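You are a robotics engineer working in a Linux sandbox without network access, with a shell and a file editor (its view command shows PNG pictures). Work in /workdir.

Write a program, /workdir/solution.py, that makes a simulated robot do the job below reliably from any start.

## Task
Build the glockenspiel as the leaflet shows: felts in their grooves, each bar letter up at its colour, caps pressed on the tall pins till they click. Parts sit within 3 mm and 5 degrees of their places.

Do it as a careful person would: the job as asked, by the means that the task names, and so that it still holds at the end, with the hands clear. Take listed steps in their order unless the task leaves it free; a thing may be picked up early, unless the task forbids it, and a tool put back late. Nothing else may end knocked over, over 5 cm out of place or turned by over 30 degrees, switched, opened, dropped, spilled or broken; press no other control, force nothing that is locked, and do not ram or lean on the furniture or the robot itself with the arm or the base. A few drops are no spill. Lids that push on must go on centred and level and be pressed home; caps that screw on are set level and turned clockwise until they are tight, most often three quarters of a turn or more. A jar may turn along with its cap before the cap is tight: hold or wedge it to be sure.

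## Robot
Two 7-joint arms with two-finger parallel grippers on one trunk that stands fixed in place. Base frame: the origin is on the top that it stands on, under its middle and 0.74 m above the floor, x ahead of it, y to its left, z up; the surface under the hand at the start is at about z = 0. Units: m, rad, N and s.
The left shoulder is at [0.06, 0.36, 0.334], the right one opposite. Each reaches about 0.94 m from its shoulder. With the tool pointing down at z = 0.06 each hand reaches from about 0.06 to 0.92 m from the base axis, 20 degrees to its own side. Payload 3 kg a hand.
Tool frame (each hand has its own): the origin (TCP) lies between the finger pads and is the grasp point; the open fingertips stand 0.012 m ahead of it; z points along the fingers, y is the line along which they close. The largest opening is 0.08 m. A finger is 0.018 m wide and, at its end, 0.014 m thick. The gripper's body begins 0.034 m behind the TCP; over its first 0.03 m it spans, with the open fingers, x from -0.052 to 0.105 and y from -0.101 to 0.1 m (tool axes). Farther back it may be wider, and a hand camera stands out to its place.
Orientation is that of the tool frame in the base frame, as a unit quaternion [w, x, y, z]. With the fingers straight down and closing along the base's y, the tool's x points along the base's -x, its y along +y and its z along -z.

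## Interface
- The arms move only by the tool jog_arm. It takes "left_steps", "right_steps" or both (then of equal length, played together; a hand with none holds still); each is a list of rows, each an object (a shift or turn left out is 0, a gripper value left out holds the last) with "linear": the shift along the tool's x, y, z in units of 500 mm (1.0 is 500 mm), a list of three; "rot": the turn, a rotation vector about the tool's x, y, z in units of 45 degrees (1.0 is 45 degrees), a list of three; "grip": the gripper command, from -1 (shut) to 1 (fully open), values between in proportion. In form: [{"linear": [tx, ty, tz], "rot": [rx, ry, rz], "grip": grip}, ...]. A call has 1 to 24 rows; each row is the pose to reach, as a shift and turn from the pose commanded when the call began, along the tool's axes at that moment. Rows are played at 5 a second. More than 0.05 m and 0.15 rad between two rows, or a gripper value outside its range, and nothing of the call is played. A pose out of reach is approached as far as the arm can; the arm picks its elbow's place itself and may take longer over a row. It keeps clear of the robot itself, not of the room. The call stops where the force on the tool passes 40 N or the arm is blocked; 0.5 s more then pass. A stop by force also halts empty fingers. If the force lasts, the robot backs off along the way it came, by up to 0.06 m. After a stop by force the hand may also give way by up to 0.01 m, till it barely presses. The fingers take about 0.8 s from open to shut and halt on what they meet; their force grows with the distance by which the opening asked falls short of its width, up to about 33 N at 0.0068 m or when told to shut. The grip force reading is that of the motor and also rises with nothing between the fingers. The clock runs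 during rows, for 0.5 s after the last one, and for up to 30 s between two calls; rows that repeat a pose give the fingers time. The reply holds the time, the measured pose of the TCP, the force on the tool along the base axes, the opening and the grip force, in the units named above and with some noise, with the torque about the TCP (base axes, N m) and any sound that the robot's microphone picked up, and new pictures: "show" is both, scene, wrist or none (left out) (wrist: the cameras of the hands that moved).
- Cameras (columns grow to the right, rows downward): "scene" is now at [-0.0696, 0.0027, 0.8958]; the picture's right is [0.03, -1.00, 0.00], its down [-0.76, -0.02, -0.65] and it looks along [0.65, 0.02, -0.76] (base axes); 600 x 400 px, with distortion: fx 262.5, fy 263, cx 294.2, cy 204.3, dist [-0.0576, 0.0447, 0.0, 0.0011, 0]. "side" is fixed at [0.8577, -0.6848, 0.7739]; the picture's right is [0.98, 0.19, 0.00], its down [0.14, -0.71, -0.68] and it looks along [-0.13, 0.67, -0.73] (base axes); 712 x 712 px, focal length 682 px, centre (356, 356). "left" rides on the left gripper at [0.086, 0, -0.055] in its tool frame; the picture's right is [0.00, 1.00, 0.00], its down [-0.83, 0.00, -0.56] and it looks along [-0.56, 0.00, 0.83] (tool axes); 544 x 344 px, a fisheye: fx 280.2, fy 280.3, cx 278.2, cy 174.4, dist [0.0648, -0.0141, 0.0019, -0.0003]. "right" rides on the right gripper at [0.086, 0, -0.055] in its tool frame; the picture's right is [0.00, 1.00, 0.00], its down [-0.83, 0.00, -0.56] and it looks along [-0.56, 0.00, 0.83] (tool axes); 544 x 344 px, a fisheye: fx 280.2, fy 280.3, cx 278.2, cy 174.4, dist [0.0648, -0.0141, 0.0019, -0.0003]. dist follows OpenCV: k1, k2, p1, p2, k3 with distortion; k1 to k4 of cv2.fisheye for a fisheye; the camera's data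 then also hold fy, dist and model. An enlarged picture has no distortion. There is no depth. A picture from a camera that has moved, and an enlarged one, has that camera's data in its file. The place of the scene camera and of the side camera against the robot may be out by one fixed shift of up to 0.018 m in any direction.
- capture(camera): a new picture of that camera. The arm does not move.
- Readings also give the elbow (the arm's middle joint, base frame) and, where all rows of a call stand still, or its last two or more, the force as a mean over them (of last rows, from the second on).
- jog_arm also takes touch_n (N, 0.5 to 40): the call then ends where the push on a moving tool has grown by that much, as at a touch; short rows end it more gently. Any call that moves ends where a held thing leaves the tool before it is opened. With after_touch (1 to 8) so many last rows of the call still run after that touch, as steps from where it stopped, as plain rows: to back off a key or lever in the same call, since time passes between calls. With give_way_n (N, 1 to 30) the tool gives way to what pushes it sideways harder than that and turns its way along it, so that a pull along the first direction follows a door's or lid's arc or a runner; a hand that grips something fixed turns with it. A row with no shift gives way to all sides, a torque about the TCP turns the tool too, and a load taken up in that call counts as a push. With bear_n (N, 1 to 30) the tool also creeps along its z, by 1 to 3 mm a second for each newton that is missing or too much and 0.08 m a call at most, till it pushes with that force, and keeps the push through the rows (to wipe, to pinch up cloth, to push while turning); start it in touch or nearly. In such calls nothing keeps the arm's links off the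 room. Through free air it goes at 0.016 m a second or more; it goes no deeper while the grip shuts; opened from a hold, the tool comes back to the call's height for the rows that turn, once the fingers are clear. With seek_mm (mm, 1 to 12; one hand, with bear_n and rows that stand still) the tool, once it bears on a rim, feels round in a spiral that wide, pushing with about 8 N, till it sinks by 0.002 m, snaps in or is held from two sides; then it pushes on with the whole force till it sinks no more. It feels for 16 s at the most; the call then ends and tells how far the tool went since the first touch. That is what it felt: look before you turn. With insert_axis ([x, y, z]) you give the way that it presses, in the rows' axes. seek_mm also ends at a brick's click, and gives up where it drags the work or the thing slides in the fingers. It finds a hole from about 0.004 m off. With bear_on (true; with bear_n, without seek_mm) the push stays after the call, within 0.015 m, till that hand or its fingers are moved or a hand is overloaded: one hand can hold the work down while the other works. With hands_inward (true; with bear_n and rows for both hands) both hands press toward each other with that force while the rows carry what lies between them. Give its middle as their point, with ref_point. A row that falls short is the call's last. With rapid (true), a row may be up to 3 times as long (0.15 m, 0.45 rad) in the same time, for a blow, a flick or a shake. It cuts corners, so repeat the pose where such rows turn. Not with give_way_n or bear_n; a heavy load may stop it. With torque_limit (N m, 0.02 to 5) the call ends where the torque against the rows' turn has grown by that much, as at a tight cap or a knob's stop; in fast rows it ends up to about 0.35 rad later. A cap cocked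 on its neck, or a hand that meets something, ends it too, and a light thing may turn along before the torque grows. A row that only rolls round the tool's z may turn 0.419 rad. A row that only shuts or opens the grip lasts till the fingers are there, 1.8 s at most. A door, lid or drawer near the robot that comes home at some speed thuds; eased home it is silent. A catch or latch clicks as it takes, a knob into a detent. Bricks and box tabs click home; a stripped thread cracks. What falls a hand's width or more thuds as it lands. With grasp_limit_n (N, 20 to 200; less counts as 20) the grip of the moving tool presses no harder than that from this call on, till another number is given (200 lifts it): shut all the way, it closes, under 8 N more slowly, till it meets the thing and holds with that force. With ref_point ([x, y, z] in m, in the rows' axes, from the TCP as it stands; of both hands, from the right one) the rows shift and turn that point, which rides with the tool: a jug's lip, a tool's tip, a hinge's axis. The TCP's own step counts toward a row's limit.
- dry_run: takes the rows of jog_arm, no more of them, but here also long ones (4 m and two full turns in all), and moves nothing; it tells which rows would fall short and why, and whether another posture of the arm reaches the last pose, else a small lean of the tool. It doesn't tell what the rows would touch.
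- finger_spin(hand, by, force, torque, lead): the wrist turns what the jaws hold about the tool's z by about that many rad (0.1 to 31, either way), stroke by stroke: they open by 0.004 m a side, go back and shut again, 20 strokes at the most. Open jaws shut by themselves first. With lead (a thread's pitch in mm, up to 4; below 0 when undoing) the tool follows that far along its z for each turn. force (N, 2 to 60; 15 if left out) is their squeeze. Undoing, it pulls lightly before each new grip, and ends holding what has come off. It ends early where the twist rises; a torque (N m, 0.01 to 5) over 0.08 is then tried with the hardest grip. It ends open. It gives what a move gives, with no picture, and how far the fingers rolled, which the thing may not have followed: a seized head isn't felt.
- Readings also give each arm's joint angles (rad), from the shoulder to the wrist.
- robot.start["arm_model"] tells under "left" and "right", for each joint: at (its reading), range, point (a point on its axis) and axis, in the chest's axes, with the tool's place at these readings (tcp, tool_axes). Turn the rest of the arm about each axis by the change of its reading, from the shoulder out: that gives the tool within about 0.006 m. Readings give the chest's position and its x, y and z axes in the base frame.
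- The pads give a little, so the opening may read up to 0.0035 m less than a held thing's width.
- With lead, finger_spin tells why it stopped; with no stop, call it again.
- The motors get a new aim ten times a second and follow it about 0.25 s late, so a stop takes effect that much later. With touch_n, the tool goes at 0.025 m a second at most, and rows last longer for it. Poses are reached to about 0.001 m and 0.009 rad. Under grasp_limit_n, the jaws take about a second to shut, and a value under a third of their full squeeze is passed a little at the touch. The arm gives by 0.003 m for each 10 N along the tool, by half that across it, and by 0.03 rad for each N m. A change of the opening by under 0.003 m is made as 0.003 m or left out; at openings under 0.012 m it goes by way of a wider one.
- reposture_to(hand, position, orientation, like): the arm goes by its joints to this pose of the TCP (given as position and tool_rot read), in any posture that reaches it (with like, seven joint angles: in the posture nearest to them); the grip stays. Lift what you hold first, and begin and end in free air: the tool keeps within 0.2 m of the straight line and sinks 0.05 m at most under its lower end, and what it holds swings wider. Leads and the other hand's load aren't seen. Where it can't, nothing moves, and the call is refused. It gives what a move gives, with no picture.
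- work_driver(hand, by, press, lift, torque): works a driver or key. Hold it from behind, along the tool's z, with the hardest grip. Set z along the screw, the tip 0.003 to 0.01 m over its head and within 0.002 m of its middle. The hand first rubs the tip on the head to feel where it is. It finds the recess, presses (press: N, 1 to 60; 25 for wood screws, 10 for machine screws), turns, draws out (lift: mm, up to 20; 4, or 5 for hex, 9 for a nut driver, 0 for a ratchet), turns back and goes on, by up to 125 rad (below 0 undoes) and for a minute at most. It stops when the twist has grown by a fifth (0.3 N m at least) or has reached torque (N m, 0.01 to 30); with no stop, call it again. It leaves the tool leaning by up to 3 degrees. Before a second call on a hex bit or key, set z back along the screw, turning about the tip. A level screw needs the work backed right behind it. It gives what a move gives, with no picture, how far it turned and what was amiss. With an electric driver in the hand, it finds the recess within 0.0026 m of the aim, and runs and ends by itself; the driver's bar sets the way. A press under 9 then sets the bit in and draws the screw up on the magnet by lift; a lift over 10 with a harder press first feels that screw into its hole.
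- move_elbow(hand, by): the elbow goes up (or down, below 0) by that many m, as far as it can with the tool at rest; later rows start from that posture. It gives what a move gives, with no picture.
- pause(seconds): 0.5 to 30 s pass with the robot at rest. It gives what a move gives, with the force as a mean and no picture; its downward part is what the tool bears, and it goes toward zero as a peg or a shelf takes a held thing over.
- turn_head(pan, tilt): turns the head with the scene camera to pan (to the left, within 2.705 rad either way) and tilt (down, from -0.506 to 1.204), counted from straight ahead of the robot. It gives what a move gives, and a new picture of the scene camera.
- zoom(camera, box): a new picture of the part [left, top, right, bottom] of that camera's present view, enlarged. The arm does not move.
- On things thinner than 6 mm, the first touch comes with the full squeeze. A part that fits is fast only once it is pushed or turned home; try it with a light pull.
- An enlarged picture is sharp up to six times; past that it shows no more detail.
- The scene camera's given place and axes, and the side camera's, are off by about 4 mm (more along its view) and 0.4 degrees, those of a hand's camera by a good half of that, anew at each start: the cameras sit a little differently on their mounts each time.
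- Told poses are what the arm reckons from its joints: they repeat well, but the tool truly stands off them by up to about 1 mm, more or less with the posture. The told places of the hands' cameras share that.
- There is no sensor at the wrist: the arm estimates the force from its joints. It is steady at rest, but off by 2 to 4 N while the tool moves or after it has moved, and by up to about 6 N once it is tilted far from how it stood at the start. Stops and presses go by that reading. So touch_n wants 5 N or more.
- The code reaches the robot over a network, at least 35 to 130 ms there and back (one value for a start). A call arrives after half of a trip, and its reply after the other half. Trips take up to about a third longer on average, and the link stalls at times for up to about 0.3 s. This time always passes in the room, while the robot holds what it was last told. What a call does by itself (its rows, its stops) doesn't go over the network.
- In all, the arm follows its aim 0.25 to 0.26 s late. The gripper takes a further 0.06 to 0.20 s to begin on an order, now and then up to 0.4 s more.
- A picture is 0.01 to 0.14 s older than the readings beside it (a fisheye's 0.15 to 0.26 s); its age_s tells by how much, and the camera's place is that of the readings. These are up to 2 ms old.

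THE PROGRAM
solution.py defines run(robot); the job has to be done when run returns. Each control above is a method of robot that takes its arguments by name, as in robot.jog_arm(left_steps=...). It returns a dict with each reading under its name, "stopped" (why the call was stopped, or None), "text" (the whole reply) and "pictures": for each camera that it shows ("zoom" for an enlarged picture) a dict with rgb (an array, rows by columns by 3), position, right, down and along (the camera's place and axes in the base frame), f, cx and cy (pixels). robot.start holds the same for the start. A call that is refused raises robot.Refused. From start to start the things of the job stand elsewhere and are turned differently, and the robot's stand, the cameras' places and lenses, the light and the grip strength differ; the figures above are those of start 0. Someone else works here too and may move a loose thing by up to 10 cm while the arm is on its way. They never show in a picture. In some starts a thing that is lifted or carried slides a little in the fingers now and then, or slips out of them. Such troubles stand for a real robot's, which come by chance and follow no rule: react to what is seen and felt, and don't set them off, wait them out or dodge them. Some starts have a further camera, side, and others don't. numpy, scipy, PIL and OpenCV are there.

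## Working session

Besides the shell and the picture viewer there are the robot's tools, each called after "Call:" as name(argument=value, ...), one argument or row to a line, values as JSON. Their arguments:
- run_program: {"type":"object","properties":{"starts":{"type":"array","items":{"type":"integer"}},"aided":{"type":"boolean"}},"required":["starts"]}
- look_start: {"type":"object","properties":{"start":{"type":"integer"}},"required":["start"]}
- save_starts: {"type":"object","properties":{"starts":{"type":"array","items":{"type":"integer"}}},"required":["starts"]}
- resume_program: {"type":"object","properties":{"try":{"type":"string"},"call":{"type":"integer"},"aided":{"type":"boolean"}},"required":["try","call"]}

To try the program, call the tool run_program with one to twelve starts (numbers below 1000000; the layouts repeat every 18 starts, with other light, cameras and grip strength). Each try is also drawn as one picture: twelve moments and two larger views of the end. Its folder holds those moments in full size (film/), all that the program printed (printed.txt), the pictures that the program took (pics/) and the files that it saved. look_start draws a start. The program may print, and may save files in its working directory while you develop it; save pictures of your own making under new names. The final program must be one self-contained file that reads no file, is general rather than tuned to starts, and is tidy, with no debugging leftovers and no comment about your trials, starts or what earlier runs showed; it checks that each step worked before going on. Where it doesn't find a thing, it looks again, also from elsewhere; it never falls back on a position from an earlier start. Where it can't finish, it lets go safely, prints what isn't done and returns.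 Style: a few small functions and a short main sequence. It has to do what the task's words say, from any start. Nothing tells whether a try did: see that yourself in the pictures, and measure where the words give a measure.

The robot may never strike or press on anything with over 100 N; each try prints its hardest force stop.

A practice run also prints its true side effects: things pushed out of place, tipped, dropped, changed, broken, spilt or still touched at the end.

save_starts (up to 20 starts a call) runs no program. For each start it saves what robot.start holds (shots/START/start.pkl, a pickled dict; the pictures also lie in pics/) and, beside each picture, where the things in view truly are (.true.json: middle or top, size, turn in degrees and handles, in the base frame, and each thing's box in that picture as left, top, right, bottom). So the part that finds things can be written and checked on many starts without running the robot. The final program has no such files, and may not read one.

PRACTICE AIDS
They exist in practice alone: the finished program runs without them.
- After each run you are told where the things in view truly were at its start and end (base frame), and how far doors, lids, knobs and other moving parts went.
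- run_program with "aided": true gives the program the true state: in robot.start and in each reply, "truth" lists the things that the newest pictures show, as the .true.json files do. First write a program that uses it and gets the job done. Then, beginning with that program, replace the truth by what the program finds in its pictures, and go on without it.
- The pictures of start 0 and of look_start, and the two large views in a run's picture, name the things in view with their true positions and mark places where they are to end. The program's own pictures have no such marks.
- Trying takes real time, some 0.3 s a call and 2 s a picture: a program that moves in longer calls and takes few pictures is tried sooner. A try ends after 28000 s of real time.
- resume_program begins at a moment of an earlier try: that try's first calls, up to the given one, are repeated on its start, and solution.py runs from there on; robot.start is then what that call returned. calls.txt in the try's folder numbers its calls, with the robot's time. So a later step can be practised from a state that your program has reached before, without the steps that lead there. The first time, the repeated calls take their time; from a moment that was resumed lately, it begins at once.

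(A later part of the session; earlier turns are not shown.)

```bash
cd /workdir && wc -l p1_base.py p2_find.py p3_job.py && cat p3_job.py
```

```text
  478 p1_base.py
  264 p2_find.py
  655 p3_job.py
 1397 total


# ---------------------------------------------------------------- looking for things

def measure_frame(arm, frame):
    """Looks at the frame from several sides to learn its exact pose and how the camera sits. False if it isn't there."""
    views = []
    for x, y, z, yaw, pitch in ((0, 0, 0.13, 0, 25), (0, -0.03, 0.09, -90, 0), (0, 0.03, 0.09, 90, 0),
                                (0.02, -0.08, 0.09, 0, 0), (0.02, 0.08, 0.09, 0, 0)):
        arm.travel(arm.leaned(frame @ pose_at((x, y * arm.side, z), yaw * arm.side, pitch)))
        views.append(arm.look(NEAR_BOX))
    frame, score, change = fit(views, frame_outline, frame, (0.005, 0.005, 0.0005, 0, 0, 2),
                               (0.005, 0.005, 0.003, 0.002, 0.001, 0.0006), (0.003,) * 3 + (0.4,) * 3)
    mark(views, 'frame', frame, score); say('mount', fd(change))  #D
    if score > 0.4:
        arm.frame, arm.mount = frame, nudged(arm.mount, change)
    return score > 0.4


def find_frame(arm):
    for x, y in ((0.58, 0.04), (0.66, 0.15), (0.52, -0.05)):
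        arm.travel(pose_at((x, y * arm.side, 0.28), pitch=12), opening=0.08)
        view = arm.look()
        frame, score, _ = fit([view], frame_outline, spot_frame(view), (0.01, 0.01, 0, 0, 0, 3), (0.008, 0.006, 0.004, 0.002))
        mark([view], 'frame', frame, score)  #D
        if score > 0.28 and measure_frame(arm, frame):
            return
    raise Stuck("the frame was not found")


def follow_frame(arm):
    """Takes another look at the frame, in case the tray has been shifted."""
    arm.travel(arm.leaned(arm.frame @ pose_at((0, 0, 0.13), pitch=25)), opening=0.08)
    view, covered = arm.look(NEAR_BOX), sum(isinstance(part, Bar) for part in arm.fitted)
    frame, score, _ = fit([view], lambda eye: frame_outline(eye, covered), arm.frame,
                          (0.003, 0.003, 0, 0, 0, 1), (0.005, 0.003, 0.002, 0.001, 0.0006))
    mark([view], 'frame', frame, score); say('  frame shift', fd(difference(arm.frame, frame)))  #D
    if score > 0.3 and not is_near(frame, arm.frame, (0.0007, 0.0007, 1, 1, 1, 0.3)):
        arm.frame, arm.other.frame = frame, arm.other.frame @ inv(arm.frame) @ frame


def locate(arm, part, lost_at):
    """Looks for a part from one viewpoint after another, first at likely spots only. Returns the arm and the pose."""
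    viewpoints = [(eye, x, y * eye.side) for x, y in (part.viewpoint, (-0.04, 0.25), (0.1, 0.3), (0.05, 0.05))
                  for eye in (arm, arm.other)]
    if lost_at is not None:
        x, y, _ = place(inv(arm.frame), lost_at[:3, 3])
        viewpoints.insert(0, (arm if arm.overreach(lost_at) < OVERREACH else arm.other, max(x - 0.02, -0.04), y))
    for least, (eye, x, y) in product((0.45, 0), viewpoints):
        eye.travel(eye.leaned(eye.frame @ pose_at((x, y, 0.22), pitch=8)), opening=0.08)
        eye.unwind()
        view = eye.look()
        spots = sorted(part.spot(eye, view), key=lambda spot: -spot[1])
        for guess in [pose for pose, rank in spots if rank > least and eye.overreach(pose) < OVERREACH][:3]:
            pose = part.measure(eye, guess, view)
            if pose is not None:
                return eye, pose
    raise Stuck(f"{part.name} was not found")


def lengthwise(pose):
    """The pose of a long thing, turned end for end if its x points to the right or back to the robot."""
    return pose if pose[0, 0] + pose[1, 0] > 0 else pose @ pose_at(yaw=180)


def is_near(pose, seat, limits):
    """Whether a long thing is off its seat by less than the limits (m, degrees) on all six counts."""
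    change = difference(seat, pose if pose[:3, 0] @ seat[:3, 0] > 0 else pose @ pose_at(yaw=180))
    return np.all(np.abs(np.r_[change[:3], np.degrees(change[3:])]) < limits)


def in_line(pose, other):
    """Whether two long things lie along the same line."""
    x, y, z = np.abs(place(inv(other), pose[:3, 3]))
    return x < 0.05 and y < 0.007 and z < 0.012 and abs(pose[:3, 0] @ other[:3, 0]) > 0.998


# ---------------------------------------------------------------- handling things

def needed_lift(arm, hand, width, opening, loose=(), floor=-1):
    """How far the hand has to be raised to keep its fingers and its body off the ground."""
    out = np.linspace(width / 2, opening / 2 + FINGER_THICKNESS + 0.001, 7)
    fingers = [(y, -FINGERTIP - 0.0008) for y in out] + [(out[-1] + 0.004, 0), (out[-1] + 0.009, 0.01), (out[-1] + 0.014, 0.02)]
    fingers = [(x, side * y, z) for x in np.linspace(-0.01, 0.01, 5) for y, z in fingers for side in (-1, 1)]
    body = [(x, y, PALM - 0.001) for x in np.linspace(-0.025, 0.025, 8) for y in np.linspace(-0.103, 0.103, 27)]
    camera = [(x, y, PALM + 0.011) for x in np.linspace(-0.105, 0.052, 19) for y in np.linspace(-0.03, 0.03, 7)]
    points = place(hand, fingers + body + camera)
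    return max(0, np.max(np.maximum(ground(arm, points, loose), floor) - points[:, 2]))


def grasp(arm, hand, narrowest, widest, slack=0.004):
    """Comes in to the pose, feeling for anything in the way, and shuts the fingers on something of this width."""
    arm.failed_grasps.append(hand)
    if not arm.go(hand, step=0.005, rest=1, touch_n=7):
        if difference(hand, arm.pose)[2] > slack:
            arm.go(arm.pose @ pose_at((0, 0, 0.02)))
            raise Missed("the fingers met something on their way")
        arm.go(arm.pose @ pose_at((0, 0, 0.001)))
    arm.squeeze(narrowest, widest)
    arm.failed_grasps = [failed for failed in arm.failed_grasps if norm((failed - hand)[:2, 3]) > 0.04]


def put_back(arm, height=TRAVEL_HEIGHT + 0.02):
    """Sets down what the hand holds at the place that was chosen for it, feeling for the ground."""
    arm.travel(raised(arm.way_back, height + (arm.frame - arm.way_back)[2, 3]), rest=0, height=height)
    arm.go(arm.way_back, step=0.004, rest=1, touch_n=6)
    arm.grip(max(arm.opening + 0.012, 0.028))


def hand_over(giver, part, held, roll):
    """Passes a strip that is held the wrong side up to the other hand, which then holds it upright."""
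    taker, hold = giver.other, part.other_hold(held)
    meeting = pose_at((0.03, 0, 0.15))
    giver.travel(giver.frame @ meeting @ pose_at(roll=-giver.side * roll / 2) @ inv(held), height=0.15)
    hand = taker.frame @ meeting @ pose_at(roll=giver.side * roll / 2) @ hold
    taker.parked = False
    taker.go(hand @ pose_at((0, 0, 0.12)), hand @ pose_at((0, 0, 0.04)), opening=part.size[1] + 0.018, rest=1)
    grasp(taker, hand, part.size[1], part.size[1])
    taker.way_back = part.rest_for(taker, inv(hold))
    giver.grip(giver.opening + 0.018)
    giver.go(giver.pose @ pose_at((0, 0, 0.12)))
    taker.squeeze(part.size[1], part.size[1])


# ---------------------------------------------------------------- the parts

class Part:
    """A part can spot itself in a wide view, measure its pose from close by, tell whether it is
    home, and make one move toward home, which returns the pose where it should lie afterwards."""

    def __init__(self, name, seat):
        self.name, self.seat, self.false_spots, self.neighbours = name, seat, [], {}

    def doubts(self, pose):
        """How often it was looked for at about this place in vain."""
        return sum(norm((pose - false)[:3, 3]) < 0.012 for false in self.false_spots)


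class Strip(Part):
    """What felts and bars have in common: however they lie or lean, they can be measured and taken."""

    def is_new(self, arm, pose):
        return not any(in_line(pose, arm.frame @ part.seat) for part in arm.fitted if type(part) is type(self))

    def is_buried(self, arm, pose):
        axis = place(pose, np.linspace(-0.5, 0.5, 9)[:, None] * self.size * (1, 0, 0))
        return np.median(ground(arm, axis) - axis[:, 2]) > 0.002

    def spot(self, arm, view):
        found = []
        ranked = [(lengthwise(pose), score * 0.5 ** self.doubts(pose)) for pose, score in self.candidates(arm, view)]
        for pose, rank in sorted(ranked, key=lambda spot: -spot[1]):
            if self.is_new(arm, pose) and not any(in_line(pose, other) for other, _ in found):
                found.append((pose, rank))
        return found

    def look_across(self, arm, guess):
        views, middle = [], arm.middle_yaw(guess)
        for turn in (90 * arm.side, -90 * arm.side):
            yaw = middle + np.clip(wrap(angles(guess)[0] - middle, 180) + turn, 10 - WRIST_TURN, WRIST_TURN - 10)
            arm.travel(arm.leaned(pose_at(guess[:3, 3], yaw) @ pose_at((-0.03, 0, 0.1))), opening=0.08)
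            views.append(arm.look(self.box))
        return views

    def measure_fallen(self, arm, views, wide, guess):
        fits = [(pose, score * self.likeness(views, pose)) for pose, score in fit_fallen(views, wide, guess, self)
                if self.is_new(arm, pose) and not self.is_buried(arm, pose)]
        pose, score = max(fits, key=lambda pair: pair[1], default=(guess, 0))
        mark(views, 'f' + self.tag, pose, score)  #D
        if score > 0.5 and self.is_itself(views, pose):
            return lengthwise(pose)
        self.false_spots.append(guess)

    def in_the_way(self, arm, strip):
        return [(inv(arm.frame) @ pose, size) for pose, size in self.neighbours.values() if not in_line(pose, strip)]

    def off_hold(self, along):
        """How far a place along the strip is from the nearest one by which it can be fitted."""
        return np.abs(along - np.array(self.holds)).min()

    def plan_grasp(self, arm, strip, loose):
        """The cost, hand's pose and opening of the grasp that gets the best grip and touches nothing else."""
        (yaw, pitch, roll), plans = angles(strip), []
        section = np.array(list(product((0,), (-0.5, 0.5), (-0.5, 0.5)))) * self.size
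        wanted = FINGERTIP - self.hold_height + self.size[2] / 2 - 0.0005
        holds = {*self.holds, *np.negative(self.holds), *np.linspace(-1, 1, 14) * (self.size[0] / 2 - 0.013)}
        for along, turn, lean in product(holds, (0, 180), {0, round(wrap(roll, 90)), -5, 5, -12, 12}):
            middle = pose_at(place(strip, (along, 0, 0)), yaw, pitch, np.clip(lean, -18, 18)) @ pose_at(yaw=turn)
            if not arm.can_turn_to(middle):
                continue
            middle = arm.leaned(middle)
            corners = section @ strip[:3, :3].T @ middle[:3, :3]
            _, width, height = np.ptp(corners, axis=0)
            lowest_touch = min(corners[np.argmax(corners @ (0, side, 0.5)), 2] for side in (-1, 1))
            depth = min(height / 2 - 0.0003, 0.008) if abs(wrap(roll, self.symmetry)) > 8 else FINGERTIP - self.hold_height
            hand = middle @ pose_at((0, 0, FINGERTIP - depth))
            forward = along * np.cos(np.radians(turn))
            awkward = (2 * (self.off_hold(forward) > 0.001) + abs(forward - self.holds[0]) / 0.04 + turn / 90
                       + abs(wrap(lean - roll, 90)) / 10 + max(0, arm.overreach(hand) - OVERREACH) / 0.01)
            for margin in (0.016, 0.007):
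                lift = max(0, needed_lift(arm, hand, width, width + margin, loose) - 0.001)
                overlap = depth + lowest_touch - lift
                cost = max(0, wanted - overlap) / 0.001 + 20 * (overlap < 0.0025) + 10 * arm.failures(hand) - margin / 0.01
                plans.append((cost + awkward, raised(hand, lift), width + margin))
                plans[-1] += ((turn, round(along * 1000), lean, round(float(lift) * 1000, 1), round(float(overlap) * 1000, 1), margin),)  #D
        say('  plan', *[(round(float(c), 2), fmt(h), k) for c, h, o, k in sorted(plans, key=lambda plan: plan[0])[:1]])  #D
        return min(plans, key=lambda plan: plan[0])[:3]

    def nudge(self, arm, strip, loose):
        """Pushes a strip that has no room beside it along its length or, if it is blocked, swings its end out."""
        level, plans = pose_at(strip[:3, 3], *angles(strip)[:2]), []
        for way, distance in product((-1, 1), (0.035, 0.055, 0.075)):
            then = self.plan_grasp(arm, level @ pose_at((way * distance, 0, 0)) @ inv(level) @ strip, loose)[0]
            for turn, aside in product(range(0, 360, 90), (0, -0.007, 0.007)):
                ends = [place(level, (way * (at - self.size[0] / 2), aside, FINGERTIP - 0.0005)) for at in (-0.024, distance - 0.012)]
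                path = [arm.leaned(pose_at(at, angles(level)[0] + turn)) for at in np.linspace(*ends, 4)]
                lift = max(needed_lift(arm, hand, 0, 0, loose) for hand in path)
                cost = (then + distance / 0.02 + lift / 0.0005 + abs(aside) / 0.007 + 10 * arm.failures(path[0])
                        + max(0, arm.overreach(path[0]) - OVERREACH) / 0.01)
                if arm.can_turn_to(path[0]):
                    plans.append((cost, raised(path[0], lift), raised(path[-1], lift)))
        cost, start, end = min(plans, key=lambda plan: plan[0])
        say('  nudge', float(cost), start, end)  #D
        arm.travel(raised(start, 0.035), opening=0, rest=1)
        if not arm.go(start, step=0.005, touch_n=7):
            arm.failed_grasps.append(start)
        elif not arm.go(end, step=0.005, touch_n=7):
            arm.failed_grasps.append(start)
            along = (end - start)[:3, 3] / norm((end - start)[:3, 3])
            outward = level[:3, 1] * np.sign(level[:3, 1] @ (start - arm.frame)[:3, 3])
            arm.go(pose_at(0.002 * along + 0.025 * outward) @ arm.pose, step=0.005, touch_n=10)
        arm.go(raised(arm.pose, 0.02))
        raise Missed("there was no room for the fingers, so it was pushed along")

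    def rest_for(self, arm, held, lean=0):
        """The hand's pose that sets the held strip down at a free place, on this arm's side only if it belongs there."""
        free = arm.free_place if self.seat[1, 3] * arm.side > 0 else pose_at(FREE_PLACE, 90)
        rest = arm.frame @ raised(free, self.size[2] / 2 - 0.002)
        hands = [arm.leaned(rest @ pose_at(yaw=turn, roll=lean) @ inv(held)) for turn in (0, 180)]
        return hands[0] if arm.can_turn_to(hands[0]) else hands[1]

    def move(self, arm, strip):
        """Fits a strip that comes up squarely, turns over one that is the wrong side up, sets down any other."""
        loose = self.in_the_way(arm, strip)
        cost, hand, opening = self.plan_grasp(arm, strip, loose)
        if cost > 12:
            self.nudge(arm, strip, loose)
        arm.travel(raised(hand, 0.035), opening=opening, rest=1)
        grasp(arm, hand, min(self.size), norm(self.size[1:]))
        seen = inv(hand) @ strip
        yaw, pitch, seen_roll = angles(seen)
        rolls = [roll for roll in (0, 90, 180, -90) if abs(self.size[1 + roll % 180 // 90] - 0.0018 - arm.opening) < 0.0018]
        roll = wrap(min(rolls, key=lambda roll: abs(wrap(roll - seen_roll)), default=seen_roll), self.symmetry)
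        held = pose_at(seen[:3, 3] * (1, 0, 1), yaw, pitch)
        say('  held', seen, 'w', arm.opening, 'roll', float(roll))  #D
        self.note_place(arm, strip)
        arm.way_back = self.rest_for(arm, held, np.clip(-roll, -20, 20) if abs(roll) < 0.4 * self.symmetry else 0)
< truncated lines 263-378 >
...el @ pose_at(roll=roll),
                                (0.005, 0.005, 0.004, 1, 1, 2), (0.008, 0.005, 0.003, 0.001, 0.0006))
            fits.append((score * face_match(view, bar, note), note, bar))
        score, _, bar = max((entry for entry in fits if entry[1] == self.note), key=lambda entry: entry[0])
        best = max(entry[0] for entry in fits)
        mark([view], self.tag, bar, score); say('  scores', np.round([f[0] for f in fits[::2]], 2), np.round([f[0] for f in fits[1::2]], 2))  #D
        if self.is_new(arm, bar) and (score > max(0.62, 0.93 * best) or score > 0.4 and self.is_home(arm, bar)):
            return bar
        if best < 0.7:
            return self.measure_fallen(arm, self.look_across(arm, level), wide or view, level)
        self.false_spots.append(guess)

    def is_home(self, arm, bar):
        say('  off seat', fd(difference(arm.frame @ self.seat, lengthwise(bar))))  #D
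        return is_near(bar, arm.frame @ self.seat, (0.002, 0.002, 0.003, 4, 2.5, 3))

    def note_place(self, arm, bar):
        """The place on the rails where a bar lay properly is free from now on."""
        slot = pose_at((place(inv(arm.frame), bar[:3, 3])[0], RACK_Y * arm.side, TRAY_TOP + RAIL_HEIGHT), 90)
        if is_near(bar, arm.frame @ slot, (0.01, 0.001, 0.007, 5, 5, 5)):
            arm.free_place = slot

    def other_hold(self, held):
        return pose_at((-held[0, 3] + (0.024 if held[0, 3] > 0.004 else -0.024), 0, self.hold_height - 0.001))

    def in_hand(self, arm, guess):
        view = arm.look(NEAR_BOX)
        bar, score, _ = fit([view], self.outline, view.hand @ guess, (0.004, 0.0005, 0.002, 1, 2, 1), (0.005, 0.003, 0.001, 0.0006))
        mark([view], self.tag, bar, score); say('  in hand', inv(view.hand) @ bar)  #D
        if score < 0.5:
            raise Missed("it does not lie in the fingers as it should")
        return inv(view.hand) @ bar

    def fit_in(self, arm, held):
        """Lowers the bar over its pins until the fingertips are just above its neighbour."""
        seat = arm.frame @ self.seat
        for _ in range(3):
            arm.travel(raised(seat @ inv(held), 0.028))
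            held = self.in_hand(arm, held)
            above = raised(seat @ inv(held), 0.024)
            low = raised(above, seat[2, 3] + self.size[2] / 2 + FINGERTIP + 0.0005 - above[2, 3])
            arm.go(above, above, low, step=0.003, rest=1, touch_n=6)
            if arm.pose[2, 3] < low[2, 3] + 0.002:
                arm.grip(0.03)
                return True
        return False


def bench(arm):
    """The place between the emptied rails where this arm stands caps up, turned to keep the wrist off the leaflet."""
    return arm.frame @ pose_at((0, RACK_Y * arm.side, TRAY_TOP), -60 * arm.side)


def near_frame(arm, pose):
    return within(FRAME, place(inv(arm.frame), pose[:3, 3]), 0.045)


def is_loose(arm, cap):
    """Whether a cap is neither as high as one on a pin nor inside something else."""
    return ground(arm, cap[:3, 3]) - 0.002 < cap[2, 3] < arm.frame[2, 3] + CAP_SEAT - 0.002


def foot_of(arm, cap):
    """The level pose under a cap, with x toward its closed end if it lies on its side."""
    if lies(cap):
        return pose_at(cap[:3, 3] - (0, 0, CAP_RADIUS), heading(cap[:3, 2]))
    return pose_at(cap[:3, 3] - (0, 0, CAP_HEIGHT / 2), angles(bench(arm))[0])


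def plan_cap_grasp(arm, views, cap):
    """The hand's pose and opening that take the cap most squarely and touch nothing else."""
    foot, plans = foot_of(arm, cap), []
    others = clutter(views, arm.frame, foot)
    turns = [*range(0, 360, 15), *(angles(inv(foot) @ arm.frame)[0] + np.arange(0, 360, 90))]
    pitches = (0, -20, 20) if near_frame(arm, cap) else (0,)
    for turn, pitch, shift in product(turns, pitches, np.arange(-0.008, 0.009, 0.002)):
        hand = arm.leaned(foot @ pose_at(yaw=turn) @ pose_at((shift, 0, 0.013 if lies(cap) else 0.0175), pitch=pitch))
        if arm.can_turn_to(hand) and arm.can_turn_to(bench(arm) @ inv(foot) @ hand):
            width = 2 * CAP_RADIUS * norm(np.cross(cap[:3, 2], hand[:3, 1])) + CAP_HEIGHT * abs(cap[:3, 2] @ hand[:3, 1])
            width = width if abs(cap[2, 2]) < 0.98 else 2 * CAP_RADIUS
            opening = width + 0.007
            lift = needed_lift(arm, hand, 2 * CAP_RADIUS, opening, floor=foot[2, 3])
            x, y, _ = np.abs(place(inv(hand), others)).T
            touched = np.sum((x < FINGER_WIDTH / 2) & (np.abs(y - (opening + FINGER_THICKNESS) / 2) < FINGER_THICKNESS / 2))
            cost = (lift / 0.001 + width / 0.002 + touched / 60 + abs(shift) / 0.003 + abs(pitch) / 20
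                    + abs(angles(hand)[0]) / 200 + 4 * arm.failures(hand))
            plans.append((cost, raised(hand, lift), opening))
            plans[-1] += ((round(turn), pitch, round(shift * 1000), round(float(lift) * 1000, 1), int(touched)),)  #D
    say('  plan', *[(round(float(c) - 7, 2), fmt(h), k) for c, h, o, k in sorted(plans, key=lambda plan: plan[0])[:1]])  #D
    return min(plans, key=lambda plan: plan[0])[1:3]


class Cap(Part):
    size, viewpoint = np.array([1.7 * CAP_RADIUS, 1.7 * CAP_RADIUS, CAP_HEIGHT]), (0.07, 0.3)

    def __init__(self, note):
        super().__init__(f"the cap of {NOTES[note]}", pose_at((-PIN_X[note], NOTE_Y[note], CAP_SEAT)))
        self.views, self.pushes = None, 0

    def spot(self, arm, view):
        """Any loose cap will do. One at the bench is in the way, so it comes first."""
        over_frame = within(FRAME, place(inv(arm.frame), view.camera[:3, 3]), 0.06)
        for pose, match in (*spot_caps(arm, view), *(spot_caps_on_frame(arm, view) if over_frame else ())):
            doubts = self.doubts(pose) + arm.failures_near(pose) / 2
            yield pose, (norm((pose - bench(arm))[:3, 3]) < 0.035) + match * 0.7 ** doubts

    def is_on_pin(self, arm, cap):
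        return norm((cap - arm.frame @ self.seat)[:2, 3]) < 0.003

    def look_closely(self, arm, guess, twist):
        """Takes two views of a place, from the side that is turned away from the frame and the tray's edge."""
        local = place(inv(arm.frame), guess[:3, 3])
        in_the_open = self.is_on_pin(arm, guess) or within(TRAY, local, -0.02) and not near_frame(arm, guess)
        toward = twist + (0 if in_the_open else np.clip(wrap(heading(-local) * arm.side + 90) - 90, -140, 0))
        back = max(0, TRAVEL_HEIGHT - 0.06 - local[2]) if within(FRAME, local, 0.07) else 0
        first, second = (arm.leaned(pose_at(guess[:3, 3], (toward + turn) * arm.side) @ pose_at((-0.75 * back, 0, 0.06 + back)))
                         for turn in (35, -35))
        arm.travel(first, opening=0.04)
        self.views = [arm.look(CAP_BOX)]
        arm.go(second, rest=3)
        self.views.append(arm.look(CAP_BOX))
        return [view.brightness() for view in self.views]

    def measure(self, arm, guess, wide=None):
        """Measures the cap near the guess, from other sides if the first views leave a doubt."""
        for twist in (0, 30, 60):
            grey = self.look_closely(arm, guess, twist)
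            if self.is_on_pin(arm, guess):
                cap, score, _ = fit(grey, cap_outline, guess, (0.001, 0.001, 0.004, 2, 2, 0), (0.005, 0.003, 0.002, 0.001))
                mark(self.views, 'cap', cap, score)  #D
                if score > 0.45:
                    return cap
                continue
            point = pinpoint(arm, self.views, guess)
            cap, score = fit_cap(grey, point, level=point[2] < arm.frame[2, 3])
            mark(self.views, 'cap', cap, score); say('  local', np.round(place(inv(arm.frame), cap[:3, 3]) * 1000, 1))  #D
            if score < 0.45 or not is_loose(arm, cap):
                break
            if score > 0.6 - twist / 1000:
                return cap
        self.false_spots.append(guess)

    def is_home(self, arm, cap):
        """It has to be seen at its seat, and to have clicked or to go no deeper under the hardest push."""
        say('  cap off', np.round(1000 * place(inv(arm.frame @ self.seat), cap[:3, 3]), 1)) if self.is_on_pin(arm, cap) else 0  #D
        off = (cap - arm.frame @ self.seat)[:3, 3]
        return norm(off) < 0.002 and (arm.heard_click or self.pushes > 1 and off[2] < 0)

    def tip(self, arm, cap):
        """Gives a cap at the bench most of a quarter turn, closed end upward, and lets it settle."""
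        hand = foot_of(arm, cap) @ pose_at((0.0045, 0, 0.0157), pitch=45)
        arm.way_back = bench(arm) @ pose_at((0, 0, 0.0172), pitch=-30)
        arm.go(raised(hand, 0.04), raised(hand, 0.015), opening=0.022, rest=1)
        grasp(arm, hand, 2 * CAP_RADIUS, 2 * CAP_RADIUS)
        arm.go(raised(hand, 0.012), raised(arm.way_back, 0.01), step=0.01)
        arm.go(arm.way_back, step=0.003, rest=1, touch_n=6)
        arm.grip(0.022)

    def shove(self, arm, cap):
        """Pushes a lying cap along its axis toward the bench, with an edge of the fingertips. Returns where it should be."""
        foot = foot_of(arm, cap)
        foot = foot @ pose_at(yaw=180 * (place(inv(foot), bench(arm)[:3, 3])[0] < 0))
        edge = pose_at(pitch=30) @ pose_at((-FINGER_WIDTH / 2, 0, FINGERTIP), yaw=180 * (not arm.can_turn_to(foot)))
        start, end = (foot @ pose_at((x, 0, 0.0115)) @ edge for x in (-0.012, 0.032))
        arm.failed_grasps.append(foot)
        arm.travel(raised(start, 0.015 + needed_lift(arm, start, 0, 0)), opening=0, rest=1)
        if not arm.go(start, step=0.004, rest=1, touch_n=7):
            arm.go(raised(arm.pose, 0.001))
        arm.go(end, step=0.004, touch_n=9)
        return arm.pose @ inv(edge) @ pose_at((0.01, 0, -0.0045))

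    def in_hand(self, arm, guess):
        view = arm.look(NEAR_BOX)
        cap, score, _ = fit([view.brightness()], cap_outline, view.hand @ guess, (0.002, 0.0003, 0.001, 0, 3, 0), (0.004, 0.002, 0.001, 0.0005))
        mark([view], 'cap', cap, score); say('  in hand', inv(view.hand) @ cap, guess)  #D
        return inv(view.hand) @ cap if score > 0.42 else None

    def press(self, arm, held):
        """Sets the held cap on its pin and presses it home. False if it didn't go on."""
        arm.heard_click, self.pushes = False, 0
        over = raised(arm.frame @ self.seat, TALL_PIN + CAP_HEIGHT / 2 - CAP_SEAT)
        arm.travel(raised(over @ inv(held), 0.006))
        held = self.in_hand(arm, held)
        if held is None:
            return False
        width, arm.load = arm.load, 0
        arm.go(raised(over @ inv(held), 0.004), raised(over @ inv(held), -0.006), step=0.002, rest=1, touch_n=6)
        say('  depth', 1000 * place(inv(over), (arm.pose @ held)[:3, 3]))  #D
        arm.play([arm.pose] * 10, bear_n=30, seek_mm=3)
        say('  depth', 1000 * place(inv(over), (arm.pose @ held)[:3, 3]))  #D
        if arm.heard_click or (arm.pose @ held)[2, 3] < over[2, 3] - 0.005:
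            return True
        arm.load = width
        return False

    def push_home(self, arm, cap):
        """Pushes on a cap that sits on its pin, with the shut fingertips."""
        top = pose_at(cap[:3, 3] + (0, 0, CAP_HEIGHT / 2 + FINGERTIP))
        arm.travel(raised(top, 0.006), opening=0)
        arm.go(raised(top, -0.025), step=0.0015, touch_n=37)
        self.pushes += 1

    def move(self, arm, cap):
        """Presses a standing cap on; tips one that lies ready at the bench; brings any other there."""
        foot, at_bench = foot_of(arm, cap), raised(bench(arm), CAP_RADIUS)
        if self.is_on_pin(arm, cap):
            self.push_home(arm, cap)
            return arm.frame @ self.seat
        if cap[2, 2] < 0.7 and norm((cap - at_bench)[:3, 3]) < 0.02 and abs(angles(inv(at_bench) @ foot)[0]) < 20:
            self.tip(arm, cap)
            return at_bench
        if lies(cap) and arm.failures_near(cap) % 2 and not near_frame(arm, cap):
            return self.shove(arm, cap)
        hand, opening = plan_cap_grasp(arm, self.views, cap)
        arm.way_back = raised(bench(arm) @ inv(foot) @ hand, 0.0005)
        arm.travel(raised(hand, 0.022), opening=opening, rest=1)
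        grasp(arm, hand, 2 * CAP_RADIUS, opening - 0.0065, slack=0.006)
        squarely = cap[2, 2] > 0.7 and hand[2, 2] > 0.9999 and norm((hand - cap)[:2, 3]) < 0.001
        if squarely and not near_frame(arm, cap) and self.press(arm, pose_at((0, 0, cap[2, 3] - hand[2, 3]))):
            arm.grip(0.02)
            return arm.frame @ self.seat
        way = place(inv(arm.frame), np.linspace(arm.pose[:3, 3], at_bench[:3, 3]))
        put_back(arm, TRAVEL_HEIGHT if within(FRAME, way, 0.05).any() else 0.014)
        return at_bench


# ---------------------------------------------------------------- the job

def empty_hands(arm):
    """Sets down whatever is still held. Returns the hand's pose where it was let go, if there was anything."""
    if arm.load and arm.other.load:
        arm.other.grip(arm.other.opening + 0.018)
        arm.other.go(arm.other.pose @ pose_at((0, 0, 0.12)))
    for holder in (arm, arm.other):
        if holder.load:
            put_back(holder)
            return holder.pose


def install(owner, part, rounds=20):
    """Finds, measures and moves a part until it is seen to be home."""
    arm, expected, lost_at = owner, None, None
    say('=====', part.name)  #D
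    for count in range(1, rounds + 1):
        try:
            if arm.load or arm.other.load:
                lost_at = empty_hands(arm)
            if count % 7 == 0:
                follow_frame(owner)
            pose = None if expected is None else part.measure(arm, expected)
            if pose is None:
                arm, pose = locate(owner, part, lost_at)
            if part.is_home(arm, pose):
                return arm.fitted.append(part)
            expected, lost_at = part.move(arm, pose), None
        except Missed as miss:
            print(f"{part.name}: {miss}; looking again")
            say('MISSED', miss)  #D
            arm = owner.other if owner.parked else owner
            seat, lost_at = arm.frame @ part.seat, arm.pose
            expected = seat if norm((seat - lost_at)[:2, 3]) < 0.008 and not arm.load else None
    raise Stuck(f"{part.name} could not be fitted")


def run(robot):
    left, right = Arm(robot, "left"), Arm(robot, "right")
    left.other, right.other, left.fitted = right, left, right.fitted
    steps = [(right, Felt(side)) for side in (-1, 1)]
    steps += [(right if note < 4 else left, Bar(note)) for note in range(8)]
    steps += [(right if note < 4 else left, Cap(note)) for note in reversed(range(8))]
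    try:
        find_frame(left)
        find_frame(right)
        while steps:
            install(*steps[0])
            steps.pop(0)
    except (Stuck, Missed) as trouble:
        print(f"Stopped: {trouble}. Not done: {', '.join(part.name for _, part in steps)}.")
        with suppress(Missed):
            empty_hands(right)
    for arm in (left, right):
        arm.load = 0
        arm.park()
```

```bash
cd /workdir && sed -n 260,382p p3_job.py
```

```text
                hand_over(arm, self, lengthwise(held), abs(roll))
            elif roll == 0 and arm.overreach(arm.frame @ self.seat) < OVERREACH and self.fit_in(arm, held):
                return arm.frame @ self.seat


class Felt(Strip):
    size, symmetry, viewpoint, box = FELT, 180, (0.06, 0.02), None
    holds, hold_height, fallen_outline = (-0.072, -0.036, -0.108, 0), 0.012, staticmethod(fallen_felt_outline)
    tag = 'felt'  #D

    def __init__(self, side):
        super().__init__("the near felt" if side < 0 else "the far felt",
                         pose_at((side * GROOVE_X, 0, FELT[2] / 2), 90 + side * GROOVE_SLANT))

    def candidates(self, arm, view):
        """The felt that is nearest to the frame is in the way of the other, so it comes first."""
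        felts = list(spot_felts(view, arm.frame))
        self.neighbours = dict(enumerate((felt, FELT) for felt, score in felts if score > 0.85 and felt[2, 3] < arm.frame[2, 3] - 0.015))
        return [(felt, min(score, 0.7) - norm((felt - arm.frame)[:2, 3])) for felt, score in felts]

    def likeness(self, views, felt):
        return 1

    def is_itself(self, views, felt):
        return True

    def measure(self, arm, guess, wide=None):
        views = self.look_across(arm, guess)
        felt, score, _ = fit(views, felt_outline, pose_at(guess[:3, 3], angles(guess)[0]),
                             (0.005, 0.005, 0.005, 0, 2, 2), (0.008, 0.005, 0.003, 0.002, 0.001))
        mark(views, 'felt', felt, score)  #D
        if score > 0.72 or score > 0.55 and self.is_home(arm, felt):
            return felt
        return self.measure_fallen(arm, views, wide or views[0], guess)

    def is_home(self, arm, felt):
        say('  off seat', fd(difference(arm.frame @ self.seat, lengthwise(felt))))  #D
        return is_near(felt, arm.frame @ self.seat, (0.003, 0.0015, 0.0025, 5, 0.7, 0.7))

    def note_place(self, arm, felt):
        pass

    def other_hold(self, held):
        return pose_at((-self.holds[0], 0, self.hold_height), yaw=180)

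    def in_hand(self, arm, guess):
        view = arm.look(NEAR_BOX)
        felt, score, _ = fit([view], held_felt_outline, view.hand @ guess,
                             (0, 0.0003, 0.0007, 0, 0.5, 0.3), (0.006, 0.004, 0.002, 0.001, 0.0006))
        mark([view], 'felt', felt, score); say('  in hand', inv(view.hand) @ felt)  #D
        if score < 0.5 or not is_near(felt, view.hand @ guess, (0.008, 0.001, 0.004, 1, 1.5, 1)):
            raise Missed("it does not lie in the fingers as it should")
        return inv(view.hand) @ felt

    def tuck(self, arm, seat, held):
        """Dips one lower edge into the groove, slides it into the groove's corner and rolls it upright."""
        foot = pose_at((0, 0, -FELT[2] / 2))
        above, dipped, *path = (seat @ foot @ pose_at(np.array(mm) / 1000, roll=roll) @ inv(held @ foot) for *mm, roll in (
            (2.2, 2.2, 14, 8), (2.2, 2.2, 2.8, 8), (-2.2, -2.0, 2.8, 8), (-1.5, -1.0, 0.5, 3), (0, 0, -1, 0)))
        arm.go(raised(seat @ inv(held), 0.02), above, dipped, step=0.004, rest=1, touch_n=7)
        if arm.pose[2, 3] < dipped[2, 3] + 0.0045:
            arm.go(*path, step=0.0015, rest=2)
        say('  depth', 1000 * (arm.pose[2, 3] - path[-1][2, 3]))  #D
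        return arm.pose[2, 3] < path[-1][2, 3] + 0.0035

    def fit_in(self, arm, held):
        seat, held = arm.frame @ self.seat @ pose_at(yaw=90 + 90 * arm.side), lengthwise(held)
        arm.travel(raised(seat @ inv(held), 0.042))
        held = self.in_hand(arm, held)
        if not self.tuck(arm, seat, held):
            return False
        arm.go(seat @ inv(held))
        arm.grip(0.018)
        return True


class Bar(Strip):
    symmetry, viewpoint, box = 360, (-0.01, RACK_Y), NEAR_BOX
    holds, hold_height = (0, -0.01, 0.01, -0.02, 0.02), 0.0093

    def __init__(self, note):
        super().__init__(f"bar {NOTES[note]}", pose_at((0, NOTE_Y[note], FELT[2] + BARS[note][2] / 2)))
        self.note, self.size = note, BARS[note]
        self.outline, self.fallen_outline = bar_outline(note), bar_outline(note, fallen=True)
        self.tag = f'bar{note}'  #D

    def candidates(self, arm, view):
        self.neighbours.update({note: (bar, BARS[note]) for note in range(self.note + 1, self.note // 4 * 4 + 4)
                                for bar, score in spot_bars(view, arm.frame, note) if score > 0.7 and bar[2, 2] > 0})
        return [(bar, score * 0.8 ** any(in_line(bar, other) for other, _ in self.neighbours.values()))
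                for bar, score in spot_bars(view, arm.frame, self.note) + spot_stickers(view, arm.frame, self.note)]

    def likeness(self, views, bar):
        broadside = max(views, key=lambda view: abs(place(inv(bar), view.camera[:3, 3])[2]))
        return face_match(broadside, bar, self.note)

    def is_itself(self, views, bar):
        """Whether no other note's length, holes and colour fit this bar better."""
        scores = []
        for rival in map(Bar, range(8)):
            pose, score, _ = fit(views, rival.fallen_outline, bar, (0.005, 0.002, 0.002, 2, 2, 1), (0.006, 0.004, 0.002, 0.001))
            scores.append(score * rival.likeness(views, pose))
        say('  rivals', np.round(scores, 2))  #D
        return scores[self.note] > 0.95 * max(scores)

    def measure(self, arm, guess, wide=None):
        """Looks along the bar and makes sure by its holes, length and colour that it is this one."""
        level = pose_at(guess[:3, 3], angles(lengthwise(guess))[0])
        hand = raised(level, self.hold_height + 0.055)
        arm.travel(arm.leaned(hand if arm.can_turn_to(hand) else hand @ pose_at(yaw=180)), opening=0.04)
        view = arm.look(NEAR_BOX)
        fits = []
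        for note, roll in product(range(8), (0, 180)):
            bar, score, _ = fit([view], bar_outline(note), level @ pose_at(roll=roll),
                                (0.005, 0.005, 0.004, 1, 1, 2), (0.008, 0.005, 0.003, 0.001, 0.0006))
            fits.append((score * face_match(view, bar, note), note, bar))
        score, _, bar = max((entry for entry in fits if entry[1] == self.note), key=lambda entry: entry[0])
        best = max(entry[0] for entry in fits)
        mark([view], self.tag, bar, score); say('  scores', np.round([f[0] for f in fits[::2]], 2), np.round([f[0] for f in fits[1::2]], 2))  #D
        if self.is_new(arm, bar) and (score > max(0.62, 0.93 * best) or score > 0.4 and self.is_home(arm, bar)):
            return bar
        if best < 0.7:
            return self.measure_fallen(arm, self.look_across(arm, level), wide or view, level)
```

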